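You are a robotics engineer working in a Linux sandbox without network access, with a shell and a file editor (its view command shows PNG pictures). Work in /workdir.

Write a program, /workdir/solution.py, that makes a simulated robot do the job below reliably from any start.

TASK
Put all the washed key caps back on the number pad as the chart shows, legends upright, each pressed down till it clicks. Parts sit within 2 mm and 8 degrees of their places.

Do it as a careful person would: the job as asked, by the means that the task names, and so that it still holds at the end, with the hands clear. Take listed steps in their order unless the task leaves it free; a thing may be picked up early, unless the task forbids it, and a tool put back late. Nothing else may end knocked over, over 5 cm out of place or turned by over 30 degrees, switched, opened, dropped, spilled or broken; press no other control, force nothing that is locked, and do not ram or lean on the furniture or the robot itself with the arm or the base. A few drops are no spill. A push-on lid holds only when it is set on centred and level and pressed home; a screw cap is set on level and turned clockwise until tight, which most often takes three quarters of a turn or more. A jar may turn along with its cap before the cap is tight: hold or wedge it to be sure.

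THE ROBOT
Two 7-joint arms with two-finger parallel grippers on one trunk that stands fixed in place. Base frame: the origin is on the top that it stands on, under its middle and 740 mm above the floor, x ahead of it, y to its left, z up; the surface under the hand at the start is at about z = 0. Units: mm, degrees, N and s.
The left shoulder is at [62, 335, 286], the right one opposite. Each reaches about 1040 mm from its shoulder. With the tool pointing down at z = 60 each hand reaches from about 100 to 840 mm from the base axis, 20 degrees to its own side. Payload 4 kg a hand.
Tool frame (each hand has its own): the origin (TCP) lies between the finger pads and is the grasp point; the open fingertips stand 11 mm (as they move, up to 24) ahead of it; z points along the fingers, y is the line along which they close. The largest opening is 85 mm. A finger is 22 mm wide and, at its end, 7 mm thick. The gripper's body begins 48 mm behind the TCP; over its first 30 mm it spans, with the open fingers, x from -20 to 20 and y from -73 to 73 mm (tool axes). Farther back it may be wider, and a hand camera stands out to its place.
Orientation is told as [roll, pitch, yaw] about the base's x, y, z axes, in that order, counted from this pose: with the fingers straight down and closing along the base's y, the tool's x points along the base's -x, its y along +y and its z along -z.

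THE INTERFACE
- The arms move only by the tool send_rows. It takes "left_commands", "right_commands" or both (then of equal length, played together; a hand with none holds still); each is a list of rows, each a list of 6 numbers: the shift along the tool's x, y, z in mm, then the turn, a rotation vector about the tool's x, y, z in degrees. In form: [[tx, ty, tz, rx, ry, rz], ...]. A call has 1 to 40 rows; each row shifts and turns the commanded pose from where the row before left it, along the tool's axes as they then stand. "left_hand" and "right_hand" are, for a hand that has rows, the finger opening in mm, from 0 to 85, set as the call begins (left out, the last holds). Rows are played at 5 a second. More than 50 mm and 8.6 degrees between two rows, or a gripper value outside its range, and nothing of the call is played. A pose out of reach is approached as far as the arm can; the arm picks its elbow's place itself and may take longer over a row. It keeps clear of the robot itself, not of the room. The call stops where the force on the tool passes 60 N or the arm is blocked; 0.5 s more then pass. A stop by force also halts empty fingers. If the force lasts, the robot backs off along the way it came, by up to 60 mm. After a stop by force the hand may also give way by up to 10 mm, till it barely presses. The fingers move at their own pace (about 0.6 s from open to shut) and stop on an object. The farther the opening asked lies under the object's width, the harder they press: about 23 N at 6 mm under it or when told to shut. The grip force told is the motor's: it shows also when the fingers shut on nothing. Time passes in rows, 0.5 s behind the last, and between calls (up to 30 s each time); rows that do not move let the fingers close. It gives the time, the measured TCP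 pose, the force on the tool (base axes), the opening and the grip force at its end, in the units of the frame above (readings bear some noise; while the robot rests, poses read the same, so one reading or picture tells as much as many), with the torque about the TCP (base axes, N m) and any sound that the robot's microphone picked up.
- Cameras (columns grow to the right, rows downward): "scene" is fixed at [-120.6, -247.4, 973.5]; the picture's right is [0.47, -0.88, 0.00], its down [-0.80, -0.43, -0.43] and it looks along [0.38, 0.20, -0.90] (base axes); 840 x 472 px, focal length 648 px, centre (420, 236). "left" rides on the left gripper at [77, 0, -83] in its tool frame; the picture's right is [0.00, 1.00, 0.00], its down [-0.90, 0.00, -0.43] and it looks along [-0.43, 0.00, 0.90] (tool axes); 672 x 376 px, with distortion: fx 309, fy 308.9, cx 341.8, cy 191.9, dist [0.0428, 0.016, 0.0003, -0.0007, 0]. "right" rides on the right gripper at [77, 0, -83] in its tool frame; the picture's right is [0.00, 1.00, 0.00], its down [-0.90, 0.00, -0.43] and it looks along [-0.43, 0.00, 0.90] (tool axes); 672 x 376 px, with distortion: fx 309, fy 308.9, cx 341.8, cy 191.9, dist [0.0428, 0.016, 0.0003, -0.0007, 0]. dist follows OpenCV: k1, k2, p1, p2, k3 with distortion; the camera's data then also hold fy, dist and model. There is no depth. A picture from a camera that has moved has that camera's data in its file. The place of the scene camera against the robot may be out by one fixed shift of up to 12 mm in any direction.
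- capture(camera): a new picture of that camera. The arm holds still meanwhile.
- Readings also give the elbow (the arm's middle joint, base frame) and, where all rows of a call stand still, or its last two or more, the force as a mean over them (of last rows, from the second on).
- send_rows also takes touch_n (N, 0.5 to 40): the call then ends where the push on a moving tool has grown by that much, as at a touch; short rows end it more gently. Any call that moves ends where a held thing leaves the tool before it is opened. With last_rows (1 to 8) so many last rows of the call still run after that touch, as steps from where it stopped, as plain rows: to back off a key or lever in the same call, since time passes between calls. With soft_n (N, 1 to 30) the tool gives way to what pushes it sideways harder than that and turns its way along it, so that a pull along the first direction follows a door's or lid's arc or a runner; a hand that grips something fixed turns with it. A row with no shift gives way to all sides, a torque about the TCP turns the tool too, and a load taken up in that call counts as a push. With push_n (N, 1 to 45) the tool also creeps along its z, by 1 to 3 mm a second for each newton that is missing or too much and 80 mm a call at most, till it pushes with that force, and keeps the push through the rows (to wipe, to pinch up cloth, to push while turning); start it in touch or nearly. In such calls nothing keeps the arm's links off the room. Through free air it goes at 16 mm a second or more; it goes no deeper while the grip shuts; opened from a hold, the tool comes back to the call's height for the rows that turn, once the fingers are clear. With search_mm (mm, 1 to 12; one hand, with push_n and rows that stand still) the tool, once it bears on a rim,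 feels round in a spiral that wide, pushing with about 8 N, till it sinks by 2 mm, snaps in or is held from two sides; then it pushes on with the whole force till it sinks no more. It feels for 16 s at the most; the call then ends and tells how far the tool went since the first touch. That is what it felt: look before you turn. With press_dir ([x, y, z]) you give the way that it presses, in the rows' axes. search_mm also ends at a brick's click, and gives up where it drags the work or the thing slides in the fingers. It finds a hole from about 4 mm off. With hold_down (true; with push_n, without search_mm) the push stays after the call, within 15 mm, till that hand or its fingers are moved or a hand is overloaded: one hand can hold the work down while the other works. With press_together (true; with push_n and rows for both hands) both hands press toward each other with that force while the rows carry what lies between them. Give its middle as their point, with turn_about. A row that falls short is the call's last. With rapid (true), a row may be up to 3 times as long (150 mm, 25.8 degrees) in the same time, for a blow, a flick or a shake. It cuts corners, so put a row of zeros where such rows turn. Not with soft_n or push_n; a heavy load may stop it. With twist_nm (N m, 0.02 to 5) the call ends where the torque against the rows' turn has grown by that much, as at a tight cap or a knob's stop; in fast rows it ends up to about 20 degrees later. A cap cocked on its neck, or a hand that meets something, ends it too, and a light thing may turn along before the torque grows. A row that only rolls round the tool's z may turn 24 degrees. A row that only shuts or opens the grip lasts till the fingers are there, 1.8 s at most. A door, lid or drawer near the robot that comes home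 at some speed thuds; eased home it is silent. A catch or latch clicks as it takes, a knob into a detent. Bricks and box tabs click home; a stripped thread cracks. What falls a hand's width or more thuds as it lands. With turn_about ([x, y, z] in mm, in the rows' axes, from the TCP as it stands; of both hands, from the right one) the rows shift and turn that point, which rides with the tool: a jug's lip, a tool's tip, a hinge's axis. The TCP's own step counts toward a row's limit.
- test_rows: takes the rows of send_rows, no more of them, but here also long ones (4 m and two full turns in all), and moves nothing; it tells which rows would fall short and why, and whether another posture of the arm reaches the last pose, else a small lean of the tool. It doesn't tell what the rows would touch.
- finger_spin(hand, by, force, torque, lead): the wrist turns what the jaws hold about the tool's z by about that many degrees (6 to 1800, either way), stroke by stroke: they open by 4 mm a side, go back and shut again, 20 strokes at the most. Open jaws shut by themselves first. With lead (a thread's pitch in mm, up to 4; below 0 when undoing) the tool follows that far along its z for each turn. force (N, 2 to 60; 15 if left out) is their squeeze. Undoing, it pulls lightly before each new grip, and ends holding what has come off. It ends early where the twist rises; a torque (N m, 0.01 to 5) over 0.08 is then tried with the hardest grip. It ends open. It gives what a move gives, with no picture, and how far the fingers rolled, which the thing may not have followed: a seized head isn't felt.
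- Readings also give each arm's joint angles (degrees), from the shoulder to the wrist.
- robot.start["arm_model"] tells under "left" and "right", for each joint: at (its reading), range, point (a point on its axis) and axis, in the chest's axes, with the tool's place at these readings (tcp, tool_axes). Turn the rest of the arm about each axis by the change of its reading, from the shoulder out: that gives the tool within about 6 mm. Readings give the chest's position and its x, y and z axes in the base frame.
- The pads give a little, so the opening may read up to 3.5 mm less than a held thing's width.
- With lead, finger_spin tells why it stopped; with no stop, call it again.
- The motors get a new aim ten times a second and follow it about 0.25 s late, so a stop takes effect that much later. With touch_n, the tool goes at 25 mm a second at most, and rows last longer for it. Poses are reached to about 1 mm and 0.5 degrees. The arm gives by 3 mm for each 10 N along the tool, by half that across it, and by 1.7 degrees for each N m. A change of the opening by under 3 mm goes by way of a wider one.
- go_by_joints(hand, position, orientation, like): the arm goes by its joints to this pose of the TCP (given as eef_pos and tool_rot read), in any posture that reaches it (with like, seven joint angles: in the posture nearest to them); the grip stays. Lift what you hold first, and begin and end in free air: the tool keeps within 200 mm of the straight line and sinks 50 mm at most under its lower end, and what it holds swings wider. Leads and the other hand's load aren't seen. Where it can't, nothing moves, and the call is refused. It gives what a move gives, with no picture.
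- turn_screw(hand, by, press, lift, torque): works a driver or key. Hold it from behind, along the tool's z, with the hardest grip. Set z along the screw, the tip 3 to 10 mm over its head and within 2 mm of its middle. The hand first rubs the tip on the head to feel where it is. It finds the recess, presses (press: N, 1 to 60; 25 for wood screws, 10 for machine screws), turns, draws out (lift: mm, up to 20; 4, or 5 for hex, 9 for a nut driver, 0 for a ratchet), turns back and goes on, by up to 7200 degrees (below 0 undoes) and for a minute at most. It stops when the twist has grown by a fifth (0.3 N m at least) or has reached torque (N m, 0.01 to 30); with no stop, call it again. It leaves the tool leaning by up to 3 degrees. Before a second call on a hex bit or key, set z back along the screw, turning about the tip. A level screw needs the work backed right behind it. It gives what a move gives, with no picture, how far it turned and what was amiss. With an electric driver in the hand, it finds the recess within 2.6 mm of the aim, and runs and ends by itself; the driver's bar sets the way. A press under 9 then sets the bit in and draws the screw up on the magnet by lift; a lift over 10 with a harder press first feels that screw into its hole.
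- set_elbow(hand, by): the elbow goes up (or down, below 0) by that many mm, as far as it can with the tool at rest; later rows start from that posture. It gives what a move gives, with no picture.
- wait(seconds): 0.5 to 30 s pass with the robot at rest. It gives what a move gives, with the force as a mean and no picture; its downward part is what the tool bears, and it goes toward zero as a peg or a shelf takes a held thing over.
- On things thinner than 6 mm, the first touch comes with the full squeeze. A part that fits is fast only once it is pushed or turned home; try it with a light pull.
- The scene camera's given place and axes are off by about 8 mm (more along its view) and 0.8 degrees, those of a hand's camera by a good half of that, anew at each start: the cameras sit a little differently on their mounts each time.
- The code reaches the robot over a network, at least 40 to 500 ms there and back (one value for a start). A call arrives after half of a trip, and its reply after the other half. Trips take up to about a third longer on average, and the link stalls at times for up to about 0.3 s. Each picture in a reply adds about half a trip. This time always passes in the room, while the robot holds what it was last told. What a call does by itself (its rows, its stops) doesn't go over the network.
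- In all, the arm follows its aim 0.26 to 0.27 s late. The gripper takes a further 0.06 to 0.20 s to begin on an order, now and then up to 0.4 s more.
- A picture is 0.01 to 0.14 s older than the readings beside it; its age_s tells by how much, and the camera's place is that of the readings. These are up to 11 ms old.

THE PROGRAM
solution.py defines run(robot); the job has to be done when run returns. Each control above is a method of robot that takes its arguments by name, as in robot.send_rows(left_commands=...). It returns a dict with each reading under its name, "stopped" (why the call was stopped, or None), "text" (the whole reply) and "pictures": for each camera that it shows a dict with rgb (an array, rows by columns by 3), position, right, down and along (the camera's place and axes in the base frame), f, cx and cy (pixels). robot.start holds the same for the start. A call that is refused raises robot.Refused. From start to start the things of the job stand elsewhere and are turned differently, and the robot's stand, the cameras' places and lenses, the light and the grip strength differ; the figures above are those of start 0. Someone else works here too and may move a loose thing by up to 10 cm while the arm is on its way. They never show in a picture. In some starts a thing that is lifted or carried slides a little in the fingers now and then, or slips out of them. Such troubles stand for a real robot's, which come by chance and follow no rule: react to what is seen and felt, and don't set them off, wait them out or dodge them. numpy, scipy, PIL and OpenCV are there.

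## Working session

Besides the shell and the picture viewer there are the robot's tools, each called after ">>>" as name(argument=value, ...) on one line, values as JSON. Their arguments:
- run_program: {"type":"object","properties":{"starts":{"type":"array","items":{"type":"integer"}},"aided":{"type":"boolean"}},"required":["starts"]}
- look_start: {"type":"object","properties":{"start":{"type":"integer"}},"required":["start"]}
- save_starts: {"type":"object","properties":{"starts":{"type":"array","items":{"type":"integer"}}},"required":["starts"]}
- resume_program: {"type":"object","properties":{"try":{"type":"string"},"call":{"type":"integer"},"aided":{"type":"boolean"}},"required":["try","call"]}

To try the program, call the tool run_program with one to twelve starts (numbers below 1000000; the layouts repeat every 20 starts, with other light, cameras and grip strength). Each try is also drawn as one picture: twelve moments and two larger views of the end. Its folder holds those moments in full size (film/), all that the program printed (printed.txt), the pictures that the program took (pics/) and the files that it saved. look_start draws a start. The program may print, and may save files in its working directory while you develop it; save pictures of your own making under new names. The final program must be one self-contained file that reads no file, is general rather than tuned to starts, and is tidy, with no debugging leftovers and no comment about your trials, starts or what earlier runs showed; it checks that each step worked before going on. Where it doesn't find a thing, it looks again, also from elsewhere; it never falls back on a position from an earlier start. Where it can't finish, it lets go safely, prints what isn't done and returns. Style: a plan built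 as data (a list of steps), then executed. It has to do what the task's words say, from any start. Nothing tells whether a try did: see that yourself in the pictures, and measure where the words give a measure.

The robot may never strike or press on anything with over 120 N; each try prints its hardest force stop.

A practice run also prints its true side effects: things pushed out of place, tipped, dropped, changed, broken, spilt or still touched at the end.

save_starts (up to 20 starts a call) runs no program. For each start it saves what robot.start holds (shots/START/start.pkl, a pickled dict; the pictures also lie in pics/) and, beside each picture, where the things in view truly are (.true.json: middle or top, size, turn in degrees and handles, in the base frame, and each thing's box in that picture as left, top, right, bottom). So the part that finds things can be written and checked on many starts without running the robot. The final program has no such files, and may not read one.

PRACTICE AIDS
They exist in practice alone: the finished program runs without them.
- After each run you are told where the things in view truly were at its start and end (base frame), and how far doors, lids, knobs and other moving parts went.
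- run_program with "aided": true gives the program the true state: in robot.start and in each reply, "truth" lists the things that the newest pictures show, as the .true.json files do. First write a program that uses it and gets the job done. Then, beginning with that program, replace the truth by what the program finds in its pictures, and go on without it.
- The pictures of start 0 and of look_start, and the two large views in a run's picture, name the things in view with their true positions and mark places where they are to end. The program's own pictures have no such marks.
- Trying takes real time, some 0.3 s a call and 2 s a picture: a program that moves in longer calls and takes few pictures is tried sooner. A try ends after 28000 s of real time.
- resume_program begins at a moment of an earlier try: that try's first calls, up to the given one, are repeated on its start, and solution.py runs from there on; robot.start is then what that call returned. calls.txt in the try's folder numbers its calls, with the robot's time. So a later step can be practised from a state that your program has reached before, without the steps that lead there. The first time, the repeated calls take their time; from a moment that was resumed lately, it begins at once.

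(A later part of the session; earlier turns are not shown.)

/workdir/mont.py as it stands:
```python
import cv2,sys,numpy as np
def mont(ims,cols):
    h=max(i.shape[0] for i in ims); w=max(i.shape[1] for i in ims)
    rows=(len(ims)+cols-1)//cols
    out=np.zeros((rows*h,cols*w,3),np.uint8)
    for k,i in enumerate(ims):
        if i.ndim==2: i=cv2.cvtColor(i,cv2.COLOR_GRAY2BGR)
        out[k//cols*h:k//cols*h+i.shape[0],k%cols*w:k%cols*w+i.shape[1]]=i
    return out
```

```bash
cd /workdir && grep -E 'PRINT|identify|grip |survey|cal |STEP (check|inspect|lay|set_down|finish)' runs/011_start42/log.txt | cut -c1-200 | uniq -c -f1 | cut -c9-; ls runs/011_start40; ls runs/011_start40/pics | wc -l
```

```text
[86]  cal 8 [300.32  -9.7   15.4    0.     0.   -89.62] [ 0.44 -2.77  0.84 -0.47  0.32 -0.6 ] 0.85
[151]  cal 8 [299.6  -10.83  15.4    0.     0.   -89.49] [ 2.77  0.04 -8.45 -0.07  0.21 -0.66] 0.27
[151] STEP survey #55
[258]  survey 2 20 [(322, 326, 0.54), (338, 316, 0.62), (162, 308, 0.5), (274, 302, 0.71), (478, 296, 0.5), (408, 292, 0.58), (406, 242, 1.0), (530, 234, 0.62), (118, 194, 1.0), (406, 156, 1.0), (436,
[292]  identify 4 None wide [319.1 346.    9. ] tilt 180.0 m 0.00 sh 0.42 sc 8.2 6.9s
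[309]  identify 3 None wide [330.7 336.5   7.8] tilt 49.2 m 0.13 sh 0.36 sc -0.8 2.6s
[325]  identify 3 None square [167.1 321.2   7.1] tilt 55.8 m 0.00 sh 0.24 sc -2.8 2.5s
[352]  identify 4 None wide [260.7 307.1   9. ] tilt 176.7 m 0.00 sh 0.41 sc 7.5 7.2s
[383]  identify 4 None wide [457.6 286.2   8.6] tilt 58.9 m 0.14 sh 0.46 sc 5.2 8.6s
[414]  identify 4 None wide [428.2 290.9   8.8] tilt 96.8 m 0.09 sh 0.44 sc 6.9 8.6s
[427]  identify 2 8 square [407.9 234.6   9. ] tilt 0.0 m 0.96 sh 0.80 sc 28.0 1.3s
[428]  grip left straight lean 0 hold [ 0.  0. 29.] open 25.0 hover 50 cost 1.2 neighbours [] 0.4s
[469] PRINT 8 is on.
[518]  identify 4 None wide [530.6 254.5   8.8] tilt 92.5 m 0.10 sh 0.42 sc 4.7 14.2s
[533]  identify 2 2 square [117.2 195.3   9. ] tilt 0.0 m 0.88 sh 0.69 sc 22.3 3.6s
[534]  grip right straight lean 0 hold [ 0.  0. 29.] open 25.0 hover 50 cost 1.2 neighbours [] 0.4s
[600] PRINT 2 is on.
[615]  identify 2 Back square [403.6 147.8   9. ] tilt 0.0 m 0.83 sh 0.78 sc 21.6 1.7s
[616]  grip right straight lean 0 hold [ 0.  0. 29.] open 25.0 hover 50 cost 1.7 neighbours [] 0.4s
[655] PRINT Back is on.
[697]  identify 4 None wide [445.8 125.6   8.8] tilt 176.0 m 0.00 sh 0.33 sc 2.3 13.9s
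[722]  identify 4 None square [184.8 148.2   9. ] tilt 180.0 m 0.00 sh 0.70 sc 19.0 4.4s
[725]  grip right SLANT lean 23 hold [ 13.3   0.  -18.4] open 25.0 hover 50 cost 15.1 neighbours ['4'] 1.0s
[737] STEP lay #251 (array([182., 142.,  13.]), None)
[779]  identify 3 - square [270.  127.8  21.8] tilt 96.8 m 0.91 sh 0.79 sc 23.2 2.9s
[783]  grip right SLANT lean 29 hold [ 0.  22.4  7.3] open 25.0 hover 50 cost 6.2 neighbours ['*'] 2.8s
[796] STEP lay #272 (array([271., 128.,  21.]), '-')
[821]  identify 2 - square [310.5 172.3  21.2] tilt 52.7 m 0.95 sh 0.79 sc 28.4 1.3s
[825]  grip right SLANT lean 23 hold [ 0.  12.1 21. ] open 25.0 hover 50 cost 1.9 neighbours [] 3.6s
[840] STEP lay #289 (array([311., 173.,  21.]), '-')
[869]  identify 2 - square [269.1 128.1  22. ] tilt 0.0 m 0.95 sh 0.88 sc 33.3 1.8s
[869]  grip right straight lean 0 hold [ 0.  0. 29.] open 25.0 hover 50 cost 1.1 neighbours [] 0.6s
[913] PRINT - is on.
[927]  identify 2 4 square [161.  128.4   9. ] tilt 0.0 m 0.91 sh 0.82 sc 27.5 1.5s
[930]  grip right straight lean 0 hold [ 0.  0. 29.] open 25.0 hover 50 cost 1.1 neighbours ['Num Lock', 'Num Lock'] 0.4s
[971] PRINT 4 is on.
[990]  identify 2 0 wide [ 68.8 122.1   9. ] tilt 0.0 m 0.94 sh 0.86 sc 48.0 1.4s
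[998]  grip right SLANT lean 15 hold [-2.3  0.  21.4] open 25.0 hover 50 cost 1.8 neighbours [] 7.9s
[1016] STEP lay #356 (array([ 54., 132.,  13.]), '0')
[1038]  identify 2 0 wide [269.4 127.7  22. ] tilt 0.0 m 0.96 sh 0.93 sc 48.9 1.3s
[1038]  grip right straight lean 0 hold [ 0.  0. 29.] open 25.0 hover 50 cost 1.1 neighbours [] 0.4s
[1084] PRINT 0 is on.
[1095]  identify 2 Num Lock square [178.8  73.8   9. ] tilt 0.0 m 0.81 sh 0.76 sc 24.2 1.3s
[1098]  grip right straight lean 0 hold [ 0.  0. 29.] open 25.0 hover 50 cost 1.2 neighbours ['6', 'Del'] 0.4s
[1141] PRINT Num Lock is on.
[1152]  identify 2 6 square [148.3  34.1   9. ] tilt 0.0 m 0.92 sh 0.74 sc 25.1 1.3s
[1154]  grip right straight lean 0 hold [ 0.  0. 29.] open 25.0 hover 50 cost 1.2 neighbours ['Del', '9'] 0.5s
[1190] PRINT 6 is on.
[1199]  identify 2 Del square [194.8  26.    9. ] tilt 0.0 m 0.92 sh 0.82 sc 30.1 1.6s
[1201]  grip right straight lean 0 hold [ 0.  0. 29.] open 25.0 hover 50 cost 1.2 neighbours ['9'] 0.5s
[1253] STEP check_pad #457
[1278]  identify 2 None wide [383.6  -7.    8.8] tilt 100.4 m 0.00 sh 0.32 sc 1.3 1.5s
[1323]  identify 2 9 square [171.3 -16.    9. ] tilt 0.0 m 0.91 sh 0.83 sc 30.0 1.4s
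[1324]  grip right straight lean 0 hold [ 0.  0. 29.] open 25.0 hover 50 cost 1.2 neighbours ['Enter'] 0.4s
[1617] PRINT 9 is on.
[1631]  identify 2 Enter tall [190.3 -66.3   9. ] tilt 0.0 m 0.90 sh 0.87 sc 44.4 1.4s
[1632]  grip right straight lean 0 hold [ 0.  0. 29.] open 25.0 hover 50 cost 1.2 neighbours ['1'] 0.5s
[1671] PRINT Enter is on.
[1685]  identify 2 1 square [134.6 -84.6   9. ] tilt 0.0 m 0.93 sh 0.82 sc 28.2 1.4s
[1686]  grip right straight lean 0 hold [ 0.  0. 29.] open 25.0 hover 50 cost 2.4 neighbours [] 0.5s
[1728] PRINT 1 is on.
[1741]  identify 2 7 square [ 384.9 -129.     8.2] tilt 52.7 m 0.92 sh 0.79 sc 24.3 1.5s
[1745]  grip right SLANT lean 0 hold [ 0.  17.2 18.7] open 25.0 hover 50 cost 3.1 neighbours [] 4.3s
[1760] STEP lay #552 (array([ 384., -136.,   13.]), '7')
[1792]  identify 2 7 square [269.2 128.2  22. ] tilt 0.0 m 0.91 sh 0.92 sc 33.6 1.3s
[1792]  grip right straight lean 0 hold [ 0.  0. 29.] open 25.0 hover 50 cost 1.2 neighbours [] 0.4s
[1828] PRINT 7 is on.
[1840]  identify 2 / square [ 410.3 -181.7    9. ] tilt 0.0 m 0.96 sh 0.69 sc 25.8 1.1s
[1841]  grip right straight lean 0 hold [ 0.  0. 29.] open 25.0 hover 50 cost 1.2 neighbours [] 0.4s
[2008] PRINT Trouble in the step insert: the stem doesn't go into its seat.
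[2008] STEP lay #626 (array([ 406., -180.,   13.]), '/')
[2027]  identify 2 / square [270.6 127.6  22. ] tilt 0.0 m 0.97 sh 0.85 sc 30.2 1.4s
[2027]  grip right straight lean 0 hold [ 0.  0. 29.] open 25.0 hover 50 cost 1.2 neighbours [] 0.4s
[2065] PRINT / is on.
[2098]  identify 4 None wide [ 476.5 -255.6    7.7] tilt 176.6 m 0.00 sh 0.34 sc 3.0 6.4s
[2109]  identify 2 3 square [ 246.4 -281.9    9. ] tilt 0.0 m 0.93 sh 0.76 sc 26.9 3.6s
[2110]  grip left straight lean 0 hold [ 0.  0. 29.] open 25.0 hover 50 cost 1.2 neighbours [] 0.5s
[2155] PRINT 3 is on.
[2168]  identify 2 + square [ 132.3 -286.     9. ] tilt 0.0 m 0.90 sh 0.70 sc 21.8 1.5s
[2174]  grip left SLANT lean 23 hold [-0.  -5.3 22.4] open 25.0 hover 50 cost 1.5 neighbours [] 6.2s
[2186] STEP lay #706 (array([ 128., -292.,   13.]), '+')
[2206]  identify 2 + square [ 271.1 -192.4   22. ] tilt 0.0 m 0.94 sh 0.90 sc 31.2 1.3s
[2206]  grip left straight lean 0 hold [ 0.  0. 29.] open 25.0 hover 50 cost 1.2 neighbours [] 0.3s
[2244] PRINT + is on.
[2256]  identify 2 5 square [ 311.1 -295.1    9. ] tilt 0.0 m 0.93 sh 0.80 sc 29.2 2.1s
[2256]  grip left straight lean 0 hold [ 0.  0. 29.] open 25.0 hover 50 cost 1.2 neighbours [] 0.4s
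[2283] PRINT 5 is on.
[2307]  identify 4 None wide [ 122.8 -424.2    8.9] tilt 175.9 m 0.00 sh 0.49 sc 13.7 7.4s
[2329]  identify 4 None wide [  44.1 -422.9    8.6] tilt 174.7 m 0.00 sh 0.51 sc 14.1 6.4s
[2330] PRINT Trouble in the step examine: there is no room to grip the cap at hand yet.
[2352]  identify 3 None wide [ 285.2 -415.1    8.8] tilt 94.1 m 0.00 sh 0.32 sc 1.3 3.7s
[2382]  identify 4 None wide [ 123.8 -424.3    9. ] tilt 180.0 m 0.00 sh 0.49 sc 12.8 7.3s
[2382] STEP inspect #794
[2382] STEP check_pad #794
[2393] STEP survey #798
[2492]  survey 2 22 [(396, -58, 1.0), (316, 544, 0.5), (350, 324, 0.62), (170, 296, 0.62), (54, -414, 0.62), (364, -438, 0.58), (170, -452, 0.75), (332, -668, 0.5), (334, 314, 0.62), (160, 310, 0.62),
[2512]  identify 2 * square [400.1 -48.9   8.2] tilt 52.7 m 0.82 sh 0.66 sc 18.2 1.4s
[2512]  grip left straight lean 53 hold [ 0.  0. 29.] open 25.0 hover 50 cost 4.7 neighbours [] 0.3s
[2552] PRINT * is on.
[2552] STEP inspect #859
[2552] STEP check_pad #859
[2560] STEP finish #864
[2563] PRINT All caps are on the pad.
calls.txt
film
film.png
log.pkl
log.txt
pics
printed.txt
solution.py
522
```

```bash
cd /workdir && awk -F'[][]' '($2>=1841 && $2<=2009) || ($2>=1215 && $2<=1262)' runs/011_start42/log.txt | grep -v 'keys ' | cut -c1-170; grep track runs/011_start42/log.txt | cut -c1-120
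```

```text
[1226]   #446 go_b r   t=1147.9 11.6s [260.5 -19.8  77.3] [-0.1  0.1 89.5] F [ 0.4  0.1 -0.2] gap 15.7   dj 3 
[1227]   seen Del square [260.5 -21.4  47.3] tilt 0.4 m 0.89 sh 0.83 sc 25.1
[1227]  inhand [ 0.9  0.   0.1  0.2 -0.1 -0.4] held [ 1.5  0.  29.5] 0.6s
[1228]  track True [ 1.1  0.2 -0.1  0.  -0.   0.2] 11/11 [] 0.3s
[1231]   #448 send r 6 ch_n=3 t=1150.9 3.0s [261.8 -18.8  56.7] [ 0.   0.1 89. ] F [ 0.2  0.1 -0.2] gap 15.7   
[1234]   #449 send r 9 ch_n=3 t=1153.4 2.9s [261.5 -18.8  49.4] [-0.1  0.1 89. ] F [-0.3  0.4  0.5] gap 15.7   
[1234]  lower -0.3 miss [-0.04 -0.1 ]
[1236]   #450 send r 3 hand=25 t=1154.9 2.6s [261.7 -18.7  49.5] [-0.1  0.  89. ] F [1.1 1.1 0.7] gap 25.7   
[1237]   #451 send r 1  t=1155.8 1.2s [261.3 -19.2  63.2] [-0.1  0.1 89. ] F [ 0.1 -0.4 -0.6] gap 25.2   
[1237] STEP press #451 (array([262., -20.,  17.]), 'Del')
[1239]   #452 send r 1 hand=0 t=1157.2 1.2s [261.4 -20.1  61.8] [-0.1  0.1 89. ] F [-0.2  0.4 -0.4] gap 0.1   
[1241]   #453 send r 10 ch_n=3 t=1160.0 2.5s [261.  -20.   51.1] [-0.1  0.1 89. ] F [ 0.5 -0.5  1.3] gap 0.1 TOUCH  
[1245]   #454 send r 13 ch_n=14 t=1162.8 4.1s [261.3 -19.5  50. ] [-0.1  0.  89. ] F [0.5 0.6 2.4] gap 0.1 TOUCH  heard: snap
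[1251]   #455 send r 17 ch_n=22 t=1165.9 5.5s [261.3 -19.8  50. ] [-0.1  0.1 89. ] F [ 0.  -0.3  2.1] gap 0.1 TOUCH  
[1252]   #456 send r 2  t=1167.0 1.4s [261.  -18.8  95.7] [-0.1  0.  89.1] F [-0.2  0.1  0.1] gap 0.1   
[1253] STEP check_pad #457
[1255]   #458 go_b r   t=1168.5 1.3s [302.5  -2.9  81.9] [ 0.   0.1 89.9] F [-0.3  0.   0. ] gap 0.1   dj 2 
[1256]   #459 send r 3 hand=85 t=1170.4 1.5s [302.3  -2.9  82.1] [-0.1  0.  90. ] F [-0.4 -0.2  0.9] gap 85.3   
[1259]  spot 30 0.29 [304.7 -12.9  15.4  -0.   -0.  -93. ] 1.6s
[1259]  track True [ 5.5 -1.2  0.   0.  -0.  -1.3] 18/18 [] 2.1s
[1841]  grip right straight lean 0 hold [ 0.  0. 29.] open 25.0 hover 50 cost 1.2 neighbours [] 0.4s
[1841] STEP pick #588 (array([ 406., -180.,   13.]), '/')
[1843]   #589 send r 3 hand=25 t=1466.3 2.0s [ 385.  -171.1   89. ] [ -0.2 -15.  -29.9] F [ 0.4  1.1 -0.2] gap 25.2   
[1846]   #590 go_b r   t=1471.2 2.7s [ 410.3 -182.2   88.6] [   0.1    0.  -154.9] F [ 0.6 -0.3  0.3] gap 25.2   dj 1 
[1847]   seen / square [ 410.7 -182.     9. ] tilt 0.1 m 0.97 sh 0.84 sc 28.0
[1847]  again [ 0.4 -0.3 -0.  -0.  -0.1 -0.4]
[1849]   #592 send r 10 ch_n=3 t=1474.5 1.8s [ 410.4 -182.9   48.7] [   0.1    0.  -155.4] F [-0.5  0.3 -0.4] gap 25.2   
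[1850]   #593 send r 7 ch_n=3 t=1476.5 1.1s [ 410.5 -180.6   39. ] [   0.1    0.  -155.4] F [-0.5  0.2  0.3] gap 25.2   
[1850]  lower 0.51 miss [-0.18  1.42]
[1852]   #594 send r 3 hand=0 t=1478.0 1.2s [ 411.2 -181.6   38.9] [   0.1    0.  -155.4] F [-0.5 -0.3  0.1] gap 15.4   
[1852]   #595 send r 2  t=1479.1 0.8s [ 410.7 -180.7   88.1] [   0.1    0.  -155.4] F [ 0.8  0.3 -0.1] gap 15.4   
[1852] STEP insert #595 (array([ 406., -180.,   13.]), '/')
[1856]   #596 go_b r   t=1482.6 3.4s [344.2  -4.9  77.4] [  0.1  -0.1 178.2] F [ 0.6 -0.3  0.1] gap 15.4   dj 0 
[1857]   seen / square [343.6  -5.3  46.7] tilt 1.2 m 0.94 sh 0.59 sc 18.5
[1857]  inhand [0.1 0.3 0.8 1.2 0.3 0.2] held [-0.5  0.3 30.2] 0.6s
[1859]  spot 30 0.13 [326.1  15.4  15.4   0.    0.   -6. ] 1.7s
[1859]  track False [0. 0. 0. 0. 0. 0.] 1/3 ['/', '*'] 2.3s
[1859] STEP find_pad #597
[1867]  spot 280 0.21 [308.1   9.4  15.4   0.    0.   87. ] 4.4s
[1872]   #599 go_b r   t=1491.6 4.9s [311.2  11.8  96.4] [   0.     0.  -179.9] F [-0.6  0.8  0. ] gap 15.4   dj 0 
[1875]  spot 60 0.24 [305.1 -13.6  15.4  -0.   -0.  -93. ] 2.1s
[1876]  track True [ 0.1  0.1  0.1 -0.   0.   1. ] 12/12 [] 0.4s
[1880]   #601 go_b r   t=1495.6 3.7s [343.6  -5.5  77.2] [  0.    0.  178.4] F [ 1.  -0.1  0. ] gap 15.4   dj 1 
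[1881]   seen / square [343.   -6.   46.7] tilt 2.0 m 0.93 sh 0.71 sc 22.6
[1881]  inhand [-0.1  0.2 -0.3  0.5  0.4  0. ] held [-0.6  0.5 30. ] 0.8s
[1884]  spot 30 0.13 [328.2  16.5  15.4   0.    0.   -9. ] 2.1s
[1885]  track False [0. 0. 0. 0. 0. 0.] 2/3 ['/'] 3.1s
[1885] STEP find_pad #602
[1894]  spot 280 0.21 [307.2   9.5  15.4   0.    0.   87. ] 4.4s
[1898]   #604 go_b r   t=1505.5 4.8s [309.9  12.8  96.4] [  0.    0.  179.8] F [-0.3 -1.3 -0.8] gap 15.4   dj 0 
[1901]  spot 60 0.26 [306.2 -13.5  15.4  -0.   -0.  -93. ] 2.1s
[1902]  track True [-0.7 -0.4  0.1 -0.   0.   1. ] 13/13 [] 0.4s
[1905]   #606 go_b r   t=1509.3 2.8s [344.6  -5.7  77.7] [  0.2  -0.1 178.2] F [-0.1 -0.6 -0.5] gap 15.4   dj 0 
[1906]   seen / square [344.   -6.6  47.3] tilt 2.3 m 0.93 sh 0.78 sc 24.7
[1906]  inhand [ 0.   0.3 -0.1  0.6 -0.1 -0.2] held [-0.6  0.8 29.9] 0.6s
[1908]  spot 30 0.13 [326.5  16.1  15.4   0.    0.   -6. ] 1.7s
[1909]  track False [0. 0. 0. 0. 0. 0.] 2/3 ['*'] 2.4s
[1909] STEP find_pad #607
[1917]  spot 280 0.21 [306.5  -8.9  15.4  -0.   -0.  -93. ] 4.4s
[1922]   #609 go_b r   t=1518.5 4.8s [309.3  -6.5  97. ] [   0.     0.2 -180. ] F [ 0.5 -0.3  0.5] gap 15.4   dj 0 
[1927]  spot 60 0.28 [305.5 -13.9  15.4  -0.   -0.  -93. ] 2.7s
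[1928]  track True [-0.7  0.1  0.  -0.   0.   1. ] 12/12 [] 0.5s
[1932]   #611 go_b r   t=1523.0 4.2s [343.4  -5.2  77.1] [ -0.2  -0.2 178.3] F [-1.2 -0.8  0.2] gap 15.4   dj 1 
[1935]   seen / square [343.3  -5.9  47. ] tilt 2.3 m 0.95 sh 0.77 sc 24.9
[1935]  inhand [ 0.6  0.1 -0.3 -0.4  0.2  0.5] held [ 0.1  0.8 29.6] 0.7s
[1937]  spot 30 0.14 [327.8  16.2  15.4   0.    0.   -9. ] 1.5s
[1937]  track False [0. 0. 0. 0. 0. 0.] 3/3 [] 2.2s
[1937] STEP find_pad #612
[1946]  spot 280 0.21 [307.8   9.2  15.4   0.    0.   87. ] 4.9s
[1951]   #614 go_b r   t=1532.5 5.5s [310.8  12.3  97.4] [  0.2   0.2 179.7] F [0.3 0.9 0.1] gap 15.4   dj 0 
[1955]  spot 60 0.25 [305.8 -13.8  15.4  -0.   -0.  -93. ] 2.3s
[1955]  track True [-0.7 -0.1  0.  -0.   0.   1. ] 13/13 [] 0.3s
[1959]   #616 go_b r   t=1536.5 3.7s [343.3  -5.4  77.2] [ -0.1  -0.2 178.7] F [ 0.8  0.4 -0.1] gap 15.4   dj 1 
[1963]   seen / square [343.6  -6.3  47.4] tilt 2.4 m 0.94 sh 0.78 sc 24.8
[1963]  inhand [ 0.3  0.2 -0.2  0.2 -0.1  0.3] held [ 0.4  1.  29.3] 0.5s
[1965]  spot 30 0.14 [328.1  16.2  15.4   0.    0.   -9. ] 1.5s
[1965]  track False [0. 0. 0. 0. 0. 0.] 3/3 [] 2.2s
[1965] STEP find_pad #617
[1973]  spot 280 0.21 [308.1   9.2  15.4   0.    0.   87. ] 4.1s
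[1978]   #619 go_b r   t=1545.0 4.9s [310.8  12.2  97. ] [   0.1    0.2 -180. ] F [ 0.8 -0.1  0.2] gap 15.4   dj 0 
[1981]  spot 60 0.25 [305.1 -12.8  15.4  -0.   -0.  -93. ] 2.0s
[1981]  track True [ 0.2 -0.7  0.  -0.   0.   1. ] 13/13 [] 0.4s
[1984]   #621 go_b r   t=1548.8 3.1s [343.8  -4.9  76.6] [ -0.2  -0.2 179. ] F [-0.5 -0.9  0.4] gap 15.4   dj 1 
[1985]   seen / square [343.5  -5.9  47. ] tilt 2.5 m 0.92 sh 0.76 sc 23.5
[1985]  inhand [-0.6  0.1 -0.2 -0.1  0.   0.1] held [-0.2  1.1 29.1] 0.6s
[1987]  spot 30 0.13 [326.2  15.5  15.4   0.    0.   -6. ] 1.5s
[1988]  track False [0. 0. 0. 0. 0. 0.] 2/3 ['*'] 2.2s
[1988] STEP find_pad #622
[1996]  spot 280 0.21 [308.2   9.5  15.4   0.    0.   87. ] 4.9s
[2001]   #624 go_b r   t=1558.1 5.5s [311.1  12.6  97.1] [   0.1    0.2 -180. ] F [ 0.  -0.7  0.2] gap 15.4   dj 0 
[2004]  spot 60 0.26 [305.2 -13.5  15.4  -0.   -0.  -93. ] 2.0s
[2005]  track True [-0.1  0.   0.  -0.   0.   1. ] 13/13 [] 0.3s
[2008]   #626 go_b r   t=1561.8 3.1s [343.3  -4.7  76.6] [ -0.2  -0.2 179. ] F [-0.6 -1.1  0.3] gap 15.4   dj 1 
[2008] PRINT Trouble in the step insert: the stem doesn't go into its seat.
[2008] STEP lay #626 (array([ 406., -180.,   13.]), '/')
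[449]  track True [ 1.1  0.9  0.  -0.  -0.  -0.1] 9/9 [] 0.0s
[577]  track True [-0.8 -0.8  0.  -0.   0.   0.1] 15/15 [] 0.0s
[636]  track True [-0.5 -0.1  0.1  0.  -0.  -0.1] 18/18 [] 0.1s
[889]  track True [-1.  -0.1  0.1 -0.   0.  -0.1] 17/17 [] 0.1s
[948]  track True [ 0.4 -0.5 -0.1  0.  -0.  -0.8] 18/18 [] 0.1s
[1063]  track True [ 0.2  0.6 -0.  -0.  -0.  -0.1] 9/9 [] 0.1s
[1121]  track True [ 0.2 -0.6 -0.   0.   0.   0.1] 18/18 [] 0.2s
[1170]  track True [-0.5  0.2 -0.   0.   0.  -0.2] 12/12 [] 0.2s
[1228]  track True [ 1.1  0.2 -0.1  0.  -0.   0.2] 11/11 [] 0.3s
[1259]  track True [ 5.5 -1.2  0.   0.  -0.  -1.3] 18/18 [] 2.1s
[1268]  track True [-0.1  0.1  0.1 -0.   0.  -0. ] 18/18 [] 0.3s
[1556]  track True [ 0.2 -0.4 -0.   0.  -0.   0. ] 6/6 [] 0.2s
[1652]  track True [-0.  -0.3 -0.1 -0.  -0.  -0.2] 16/16 [] 0.3s
[1704]  track True [-0.4 -0.8  0.1 -0.   0.  -0. ] 15/15 [] 0.3s
[1809]  track True [ 0.2 -0.1 -0.1  0.  -0.   0.1] 14/14 [] 0.3s
[1859]  track False [0. 0. 0. 0. 0. 0.] 1/3 ['/', '*'] 2.3s
[1876]  track True [ 0.1  0.1  0.1 -0.   0.   1. ] 12/12 [] 0.4s
[1885]  track False [0. 0. 0. 0. 0. 0.] 2/3 ['/'] 3.1s
[1902]  track True [-0.7 -0.4  0.1 -0.   0.   1. ] 13/13 [] 0.4s
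[1909]  track False [0. 0. 0. 0. 0. 0.] 2/3 ['*'] 2.4s
[1928]  track True [-0.7  0.1  0.  -0.   0.   1. ] 12/12 [] 0.5s
[1937]  track False [0. 0. 0. 0. 0. 0.] 3/3 [] 2.2s
[1955]  track True [-0.7 -0.1  0.  -0.   0.   1. ] 13/13 [] 0.3s
[1965]  track False [0. 0. 0. 0. 0. 0.] 3/3 [] 2.2s
[1981]  track True [ 0.2 -0.7  0.  -0.   0.   1. ] 13/13 [] 0.4s
[1988]  track False [0. 0. 0. 0. 0. 0.] 2/3 ['*'] 2.2s
[2005]  track True [-0.1  0.   0.  -0.   0.   1. ] 13/13 [] 0.3s
[2045]  track True [-0.3 -0.2 -0.  -0.  -0.   0.1] 10/10 [] 0.3s
[2137]  track True [ 0.7  1.4 -0.1  0.  -0.   0.1] 8/8 [] 0.3s
[2224]  track True [ 0.1  0.1 -0.1 -0.   0.  -0.1] 12/12 [] 0.5s
[2269]  track True [-0.6 -0.   0.   0.  -0.   0. ] 8/8 [] 0.4s
[2387]  track True [-0.1 -1.7 -0.1 -0.  -0.   0. ] 18/18 [] 0.4s
[2393]  track True [-0.2  0.5  0.   0.  -0.  -0.1] 18/18 [] 0.5s
[2536]  track True [ 0.7  0.2  0.1  0.   0.  -0. ] 10/10 [] 0.4s
[2555]  track True [-0.1  0.3 -0.1 -0.   0.  -0. ] 18/18 [] 0.5s
[2560]  track True [0.  0.8 0.1 0.  0.  0.1] 18/18 [] 0.6s
```

```bash
cd /workdir && cat mains/dev.py ld.py; sed -n 165,170p runs/011_start40/calls.txt | cut -c1-300
```

```text
import pickle, time, traceback, builtins, functools
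np.set_printoptions(suppress=True,linewidth=250,precision=2)
KEPT=[]; _LOG=[]; _S={}
def log(*a):
    if not _LOG: _LOG.append(open('log.txt','w')); _LOG.append(time.time())
    builtins.print(f'[{time.time()-_LOG[1]:.0f}]',*a,file=_LOG[0],flush=True)
def pack(x):
    if isinstance(x,View): return ('view',{k:v for k,v in x.__dict__.items() if k in('given','pose','focal','centre','lens','glow','n','side')},cv2.imencode('.png',x.covered)[1])
    if isinstance(x,Cap): return ('cap',x.shape.name,x.pose,x.name,x.match,x.share,x.score)
    if isinstance(x,Pad): return ('pad',x.pose.copy(),list(x.seated))
    if isinstance(x,(list,tuple)): return [pack(y) for y in x]
    return x
def keep(tag,*things): KEPT.append((tag,_S['spy'].n,*pack(things)))
def dump(): pickle.dump(KEPT,open('log.pkl','wb'))
class Spy:
    def __init__(s,robot): s._r=robot; s.start=robot.start; s.Refused=robot.Refused; s.n=0; s.seen=set()
    def __getattr__(s,name):
        f=getattr(s._r,name)
        def call(**k):
            t=time.time()
            try: r=f(**k)
            except s.Refused as e: log('  REFUSED',name,e); raise
            s.n+=1; s.last=r
            if (name,tuple(sorted(r))) not in s.seen: s.seen.add((name,tuple(sorted(r)))); log('  keys',name,[x for x in r if not x.startswith(('left_','right_'))])
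            if name!='capture':
                h=k.get('hand') or ('left' if 'left_commands' in k else 'right'); rows=k.get(h+'_commands')
                o=' '.join(f'{a[-4:]}={b:.3g}' for a,b in k.items() if a not in('hand','left_commands','right_commands','position','orientation','like'))
                txt=[l[:160] for l in r['text'].split('\n') if l and not any(l.startswith(x) for x in('left_','right_','chest','clock','left joints allow','right joints allow','stopped in row'))]
                dj=f" dj {np.abs(np.array(r[h+'_joint angles'])-k['like']).max():.0f}" if 'like' in k else ''
                st=r['stopped'] or ''; st='TOUCH' if 'changed by as much' in st else st[:200]
                log(f"  #{s.n} {name[:4]} {h[0]} {len(rows) if rows else ''} {o} t={r['clock']} {time.time()-t:.1f}s",np.array(r[h+'_eef_pos']),np.array(r[h+'_tool_rot']),'F',np.array(r[h+'_wrist_force']),'gap',r[h+'_finger_gap'],st,dj,'|'.join(txt)[:400])
            return r
        return call
def cs(c): return f"{c.name} {c.shape.name} {c.centre.round(1)} tilt {tilt_of(c.pose):.1f} m {c.match:.2f} sh {c.share:.2f} sc {c.score:.1f}"
def watch(owner,name,after=None,before=None):
    f=owner[name] if isinstance(owner,dict) else getattr(owner,name)
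    @functools.wraps(f)
    def g(*a,**k):
        t=time.process_time(); b=before(*a,**k) if before else None
        r=f(*a,**k); _S['cpu']=time.process_time()-t; _S['b']=b
        if after: after(r,*a,**k)
        return r
    owner.__setitem__(name,g) if isinstance(owner,dict) else setattr(owner,name,g)
def delta(a,b,axes=np.eye(3)): return (untwist(pose(a[:3,:3]@b[:3,:3].T,a[:3,3]-b[:3,3]))@np.kron(np.eye(2),axes)).round(1)
def instrument():
    G=globals()
    def pr(*a): log('PRINT',*a); dump() if 'is on' in a[0] else builtins.print(*a)
    G['print']=pr
    watch(Arm,'look',lambda v,arm:v.__dict__.update(n=_S['spy'].n,side=arm.side))
    for n in 'draw_back find_pad feel_level calibrate survey examine pick lay insert press check_pad inspect set_down finish'.split():
        watch(Job,n,before=lambda j,*a,n=n:log('STEP',n,f'#{_S["spy"].n}',*[(x.place.round(),x.cap and x.cap.name) if isinstance(x,Errand) else x.side for x in a]) if not(n=='examine' and (a[0] not in j.errands or not j.pad.free)) else None)
    watch(Arm,'set_level',lambda r,arm,e:log(' level',arm.side,round(e,2)))
    watch(G,'calibrate_camera',lambda r,v,p:(log(' cal',len(v),untwist(r[0]),untwist(r[1]),round(r[2],2)),keep('cal',v,r[0])))
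    watch(Pad,'spot',lambda r,p,v,rad:log(' spot',rad,round(r[0],2),untwist(r[1]).round(1),f"{_S['cpu']:.1f}s") if rad!=35 or not _S.get('c') else None)
    def tr(r,p,vs):
        c=p.check(vs); log(' track',r,delta(p.pose,_S['b']),f'{sum(c.values())}/{len(c)}',[n for n in c if not c[n]],f"{_S['cpu']:.1f}s"); keep('track',vs,p,r)
    watch(Pad,'track',tr,lambda p,vs:p.pose.copy())
    watch(Job,'overview',lambda r,j:keep('survey',r,j.pad))
    watch(Job,'survey',lambda r,j:(log(' survey',len(j.mats),len(j.spots),[(*e.place[:2].astype(int).tolist(),round(float(standing_free(j.room.floor,e.place)),2)) for e in j.errands],f"{_S['cpu']:.1f}s"),keep('floor',np.packbits(j.room.floor),[e.place for e in j.errands],j.spots)))
    watch(Job,'identify',lambda r,j,e:(log(' identify',len(r[1]),cs(r[0]),f"{_S['cpu']:.1f}s"),keep('identify',r[1],r[0],e.place,j.pad)))
    watch(Job,'choose_grip',lambda g,j,e:log(' grip',g.arm.side,'straight' if g.straight else 'SLANT','lean',round(lean_of(e.cap.pose@g.hold)),'hold',g.hold[:3,3].round(1),'open',g.opening,'hover',g.hover,'cost',round(g.cost,1),'neighbours',[c.name for c in e.neighbours],f"{_S['cpu']:.1f}s"))
    watch(G,'find_again',lambda r,v,c:log(' again',delta(r.pose,c.pose)),lambda v,c:keep('again',v,c))
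    watch(G,'find_in_hand',lambda r,v,t,c:(log(' inhand',delta(r.pose,c.pose,t[:3,:3]),'held',(inverse(t)@r.pose)[:3,3].round(1),f"{_S['cpu']:.1f}s"),keep('held',r)),lambda v,t,c:keep('inhand',v,t,c))
    watch(G,'same_cap',before=lambda s,k:log('  seen',cs(s)))
    watch(Arm,'lower',lambda r,arm,tool,*a,**k:log(' lower',round(r,2),'miss',(arm.tool[:2,3]-tool[:2,3]).round(2)))
_run=run
def run(robot):
    _S['spy']=Spy(robot); instrument()
    try: _run(_S['spy'])
    except Exception: log(traceback.format_exc()); builtins.print(traceback.format_exc()[-600:])
    log('END cpu',round(time.process_time())); dump()
import pickle,numpy as np,cv2,glob,time,sys
from core import *
from mont import mont
def mkview(d):
    v=View.__new__(View); v.__dict__.update({k:x for k,x in d.items() if k!='png'}); v.rgb=cv2.imdecode(d['png'],-1).astype(np.float32); v.gray=v.rgb.mean(2); v.covered=np.zeros(v.gray.shape,np.uint8); v.glow=0.
    return v.behind(apply(v.tool,finger_hulls(v.gap)))
def load_old(run,tags=None):
    return [(k[0],[mkview(d) for d in k[1]],*k[2:]) for k in pickle.load(open(f'{run}/log.pkl','rb')) if tags is None or k[0] in tags]
def unpack(run,x):
    if isinstance(x,tuple) and isinstance(x[0],str):
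        if x[0]=='view':
            v=View.__new__(View); v.__dict__.update(x[1]); v.rgb=cv2.imread(f"{run}/pics/{v.n:03d}_{v.side}.png")[...,::-1].astype(np.float32); v.gray=v.rgb.mean(2); v.covered=cv2.imdecode(x[2],-1); return v
        if x[0]=='cap': return Cap(SHAPES[x[1]],*x[2:])
        if x[0]=='pad': return Pad(*x[1:])
    return [unpack(run,y) for y in x] if isinstance(x,list) else x
def load(run,tags=None,lo=0,hi=1e9):
    for k in pickle.load(open(f'{run}/log.pkl','rb')):
        if (tags is None or k[0] in tags) and lo<=k[1]<=hi: yield (k[0],k[1],*unpack(run,list(k[2:])))
def crop(v,p,r=40,z=3):
    u=v.project(np.array(p,float)); im=cv2.getRectSubPix(v.rgb,(2*r,2*r),(float(round(u[0])-0.5),float(round(u[1])-0.5)))
    return np.clip(cv2.resize(im,None,fx=z,fy=z,interpolation=cv2.INTER_CUBIC),0,255).astype(np.uint8)[:,:,::-1].copy(), np.round(u)-r
RUNS=['runs/007_start22','runs/007_start29','runs/008_start24','runs/008_start26','runs/008_start27','runs/008_start33','runs/008_start36']
def draw(v,cap,r=36,z=4,at=None,label=''):
    shape,cap=cap.shape,cap.pose
    im,o=crop(v,cap[:3,3] if at is None else at,r,z)
    sh=shape.visible(apply(inverse(cap),v.eye[None])[0])
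    px=v.project(apply(cap,shape.points[sh]))
    for p,c in zip(px,v.clear(px)): cv2.circle(im,tuple(np.round(((p-o)+0.5)*z-0.5).astype(int)),1,(0,0,255) if c else (255,0,0),-1)
    cv2.putText(im,label,(2,12),0,0.45,(0,255,255),1)
    return im
NAMES=dict(lock='Num Lock',slash='/',star='*',back='Back',seven='7',eight='8',nine='9',minus='-',four='4',five='5',six='6',plus='+',one='1',two='2',three='3',enter='Enter',zero='0',point='Del')
def name_of(t): return NAMES.get(t['name'].split()[0])
class Fake:
    Refused=Exception
    def __init__(s,n): s.start=pickle.load(open(f'shots/{n}/start.pkl','rb'))
def fake_job(n):
    job=Job(Fake(n))
    for arm in job.arms:
        arm.aim=tool_down([320,arm.outward*600,330],arm.outward*90); j,m=arm.kinematics.solve(arm.aim[None]); assert m[0]>5,m
        arm.reading=dict(arm.reading); arm.reading[arm.side+'_elbow']=arm.kinematics.place(j)[1][0]; arm.reading[arm.side+'_joint angles']=j[0]; arm.note_spine(); arm.calibrated=True
    job.active=job.arms[1]
    return job
165 541.7 s go_by_joints
166 541.8 s capture
167 544.8 s send_rows
168 546.5 s send_rows
169 548.1 s send_rows
170 549.1 s send_rows
```

```bash
cd /workdir && cat parts/55_pad.py; ls runs/011_start42/pics | sed -n 195,205p
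```

```text
# ---------------------------------------------------------------- the pad

RIM = 5.9           # half the width of a seat's white rim
RIM_HEIGHT = 15.4   # the pad's frame lies on the rims, in the middle of the seats
SEATED = 1.7        # how high over the rims the middle of a cap lies once it has clicked
SEATS = {name: np.array([(key.column - 1.5) * PITCH, (2 - key.row) * PITCH, 0]) for name, key in KEYS.items()}
SHADES = {"cream": 1.0, "grey": 0.6, "blue": 0.2}


def rim_marks(view, placed, names, reach):
    """Measures those outer edges of the seats' rims that stand against the dark plate.

    Also tells which marks should have shown. There are twelve for each seat.
    """
    seat, side, step = grid(range(len(names)), range(4), (-3.5, 0, 3.5)).T
    outward = np.array([X, Y, -X, -Y])[side.astype(int)]
    along = np.cross(Z, outward)
    local = np.array([SEATS[name] for name in names])[seat.astype(int)] + RIM * outward + step[:, None] * along
    points, outward, along = apply(placed, local), outward @ placed[:3, :3].T, along @ placed[:3, :3].T
    pixels, normals, steps, fall = edge_profiles(view, view.gray, points, outward, along, reach)
    offset, strength = peak_offsets(steps, fall)
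    wanted = (np.sum((view.eye - points) * outward, 1) < 0) & view.clear(pixels)
    found = wanted & (strength > max(12, 0.3 * np.percentile(strength, 75)))
    return Marks(view, local, pixels + (offset - view.glow)[:, None] * normals, normals, 1.0 * found), wanted


@dataclass
class Pad:
    """The number pad, and the names of the caps that are on it."""
    pose: np.ndarray
    seated: list = field(default_factory=list)

    @property
    def centre(self):
        return self.pose[:3, 3]

    @property
    def free(self):
        return [name for name in KEYS if name not in self.seated]

    def cap(self, name, height=SEATED):
        """The cap on or over its seat."""
        return Cap(SHAPES[KEYS[name].shape], self.pose @ pose(position=SEATS[name] + height * Z), name)

    def body(self, top=2.5):
        return box(self.pose, (-42.5, -52.5, -RIM_HEIGHT), (42.5, 61.5, top))

    def boxes(self):
        rims, lamp_bar = box(self.pose, (-35, -44, -5), (35, 44, 0)), box(self.pose, (-42.5, 49, -5), (42.5, 61.5, 2.5))
        return [self.body(-2.5), rims, lamp_bar] + [self.cap(name).box() for name in self.seated]

    def patterns(self):
        """How it looks from above, a pixel a mm, at the height of the rims and of the caps' tops."""
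        local = np.stack(np.meshgrid(*[np.arange(-70, 70.1)] * 2), -1)
        plate = np.maximum(np.abs(local[..., 0]) - 40, np.abs(local[..., 1] - 4) - 56)
        rims, tops, keys = np.zeros((3, *plate.shape), np.float32)
        for name in self.free:
            rims += np.exp(-((np.abs(local - SEATS[name][:2]).max(-1) - 4.9) / 1.6) ** 2)
        for name in self.seated:
            cap, off = self.cap(name), local - SEATS[name][:2]
            ink = pixel_values(legends()[name], (off - cap.shape.face[0, 0, :2]) * [LEGEND_SCALE, -LEGEND_SCALE])
            tops += np.all(np.abs(off) < cap.shape.top_half, -1) * (SHADES[KEYS[name].colour] + 0.6 * ink)
            keys += np.all(np.abs(off) < cap.shape.half + 0.5, -1)
        bare = (plate < 0) & (keys == 0)
        rims[(plate > 8) & (plate < 13)] = 0.1
        rims[bare] -= rims.sum() / bare.sum()
        tops[keys > 0] -= tops.sum() / max(keys.sum(), 1)
        share = len(self.seated) / len(KEYS)
        return [(RIM_HEIGHT, rims, 1 - share), (RIM_HEIGHT + SEATED + CAP_TOP, tops, share)]

    def spot(self, view, radius):
        """How well the picture shows the pad within the radius of where it was, and its pose there, roughly."""
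        cells = np.stack(np.meshgrid(*[np.arange(-radius - 70, radius + 70.1)] * 2), -1) + self.centre[:2]
        layers = []
        for height, pattern, weight in self.patterns():
            if weight:
                points = at_height(cells, height)
                plan = np.log(np.maximum(view.sample(points), 0) + 10)
                plan[~view.clear(view.project(points))] = np.median(plan)
                layers.append((plan, pattern, weight))
        found = []
        for yaw in range(0, 360, 3):
            spin = cv2.getRotationMatrix2D((70, 70), -yaw, 1)
            scores = sum(weight * cv2.matchTemplate(plan, cv2.warpAffine(pattern, spin, (141, 141)), cv2.TM_CCOEFF_NORMED)
                         for plan, pattern, weight in layers)
            _, score, _, (i, j) = cv2.minMaxLoc(scores)
            found.append((score, pose(turn(Z, yaw), [*cells[j + 70, i + 70], RIM_HEIGHT])))
        return max(found, key=lambda option: option[0])

    def rim_marks(self, view, reach):
        view = view.behind(self.cap(name).corners(1.12) for name in self.seated)
        return rim_marks(view, self.pose, self.free, reach)

    def marks(self, view, reach):
        """Measures the free seats' rims, and the top edges and the legends of the seated caps."""
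        found = [self.rim_marks(view, reach)[0]] if self.free else []
        for cap in map(self.cap, self.seated):
            edges = edge_marks(view, cap.shape, cap.pose, min(reach / 2, 1.5))
            edges.weights *= (edges.local[:, 2] > CAP_TOP - 0.5) * (0.1 if reach > 2 else 0.02)
            legend = legend_marks(view, cap.name, cap.pose)
            legend.weights *= 0.3
            found += [replace(marks, local=marks.local + SEATS[cap.name] + SEATED * Z) for marks in (edges, legend)]
        return found

    def check(self, views):
        """For each seat that shows: whether it looks as it should, empty or with its cap on and upright."""
        out, good, wanted = {}, 0, 0
        for view in views if self.free else []:
            marks, shown = self.rim_marks(view, 1.5)
            good += ((np.abs(marks.misses(self.pose)) < 0.8) & (marks.weights > 0)).reshape(-1, 12).sum(1)
            wanted += shown.reshape(-1, 12).sum(1)
            out = {name: good[i] > 0.6 * wanted[i] for i, name in enumerate(self.free) if wanted[i] >= 3}
        for name in self.seated:
            match, shown = legend_matches(views, self.cap(name), [(name, 0)])
            if shown > 0.15:
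                out[name] = match[0] > 0.6
        return out

    def track(self, views):
        """Fits the pose to the pictures, for the pad stands loose. Tells whether they bear it out."""
        for attempt in range(len(views) + 1):
            start = self.spot(views[attempt - 1], 30)[1] if attempt else self.pose
            start = shifted(start, (RIM_HEIGHT - start[2, 3]) * Z)
            start = turned_towards(start, start[:3, 2], Z, start[:3, 3])
            placed = align(lambda placed, reach: [marks for view in views for marks in Pad(placed, self.seated).marks(view, reach)],
                           start, near_pose(start, (10, 10, 0.25, 0.02, 0.02, 10)), (4, 3, 2, 1.5, 1.5))
            right = list(Pad(placed, self.seated).check(views).values())
            if sum(right) >= max(5, 0.74 * len(right)):
                self.pose = placed
                return True
        return False


def calibrate_camera(views, pad):
    """From views all round the empty pad: its pose, the error in the camera's given place, and its glow."""
    seats = np.array(list(SEATS.values()))
    spotted = [pad.spot(view, 35) for view in views]
    guess = max(spotted, key=lambda found: found[0])[1]
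    seen = np.array([view.project(apply(placed, seats)) for view, (_, placed) in zip(views, spotted)])

    def place(values):
        for view in views:
            view.pose = view.given @ twist(values[3:9])
        return guess @ pose(turn(Z, values[2]), [*values[:2], 0])

    def seat_errors(values):
        placed = apply(place([*values, 0, 0, 0]), seats)
        return np.ravel([view.project(placed) for view in views] - seen)

    def rim_errors(values, found):
        placed = place(values)
        return [(marks.misses(placed) + values[9])[marks.weights > 0] for marks in found]

    values = np.append(least_squares(seat_errors, np.zeros(6), loss="soft_l1", f_scale=1.5).x, [0, 0, 0, 0])
    spread = np.array([30, 30, 30, 6, 6, 8, 1, 1, 1, 1])
    for reach in (5, 4, 3, 2, 1.5, 1.5):
        placed = place(values)
        found = [rim_marks(view, placed, list(KEYS), reach)[0] for view in views]
        values = least_squares(lambda v: np.concatenate(rim_errors(v, found) + [0.3 * v / spread]),
                               values, loss="soft_l1", f_scale=0.3).x
    if sum(np.sum(np.abs(errors) < 0.8) > 60 for errors in rim_errors(values, found)) < 4:
        raise Trouble("the pictures of the pad don't agree")
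    return place(values), twist(values[3:9]), values[9]
366_right.json
366_right.png
369_right.json
369_right.png
372_right.json
372_right.png
378_right.json
378_right.png
388_right.json
388_right.png
391_right.json
```

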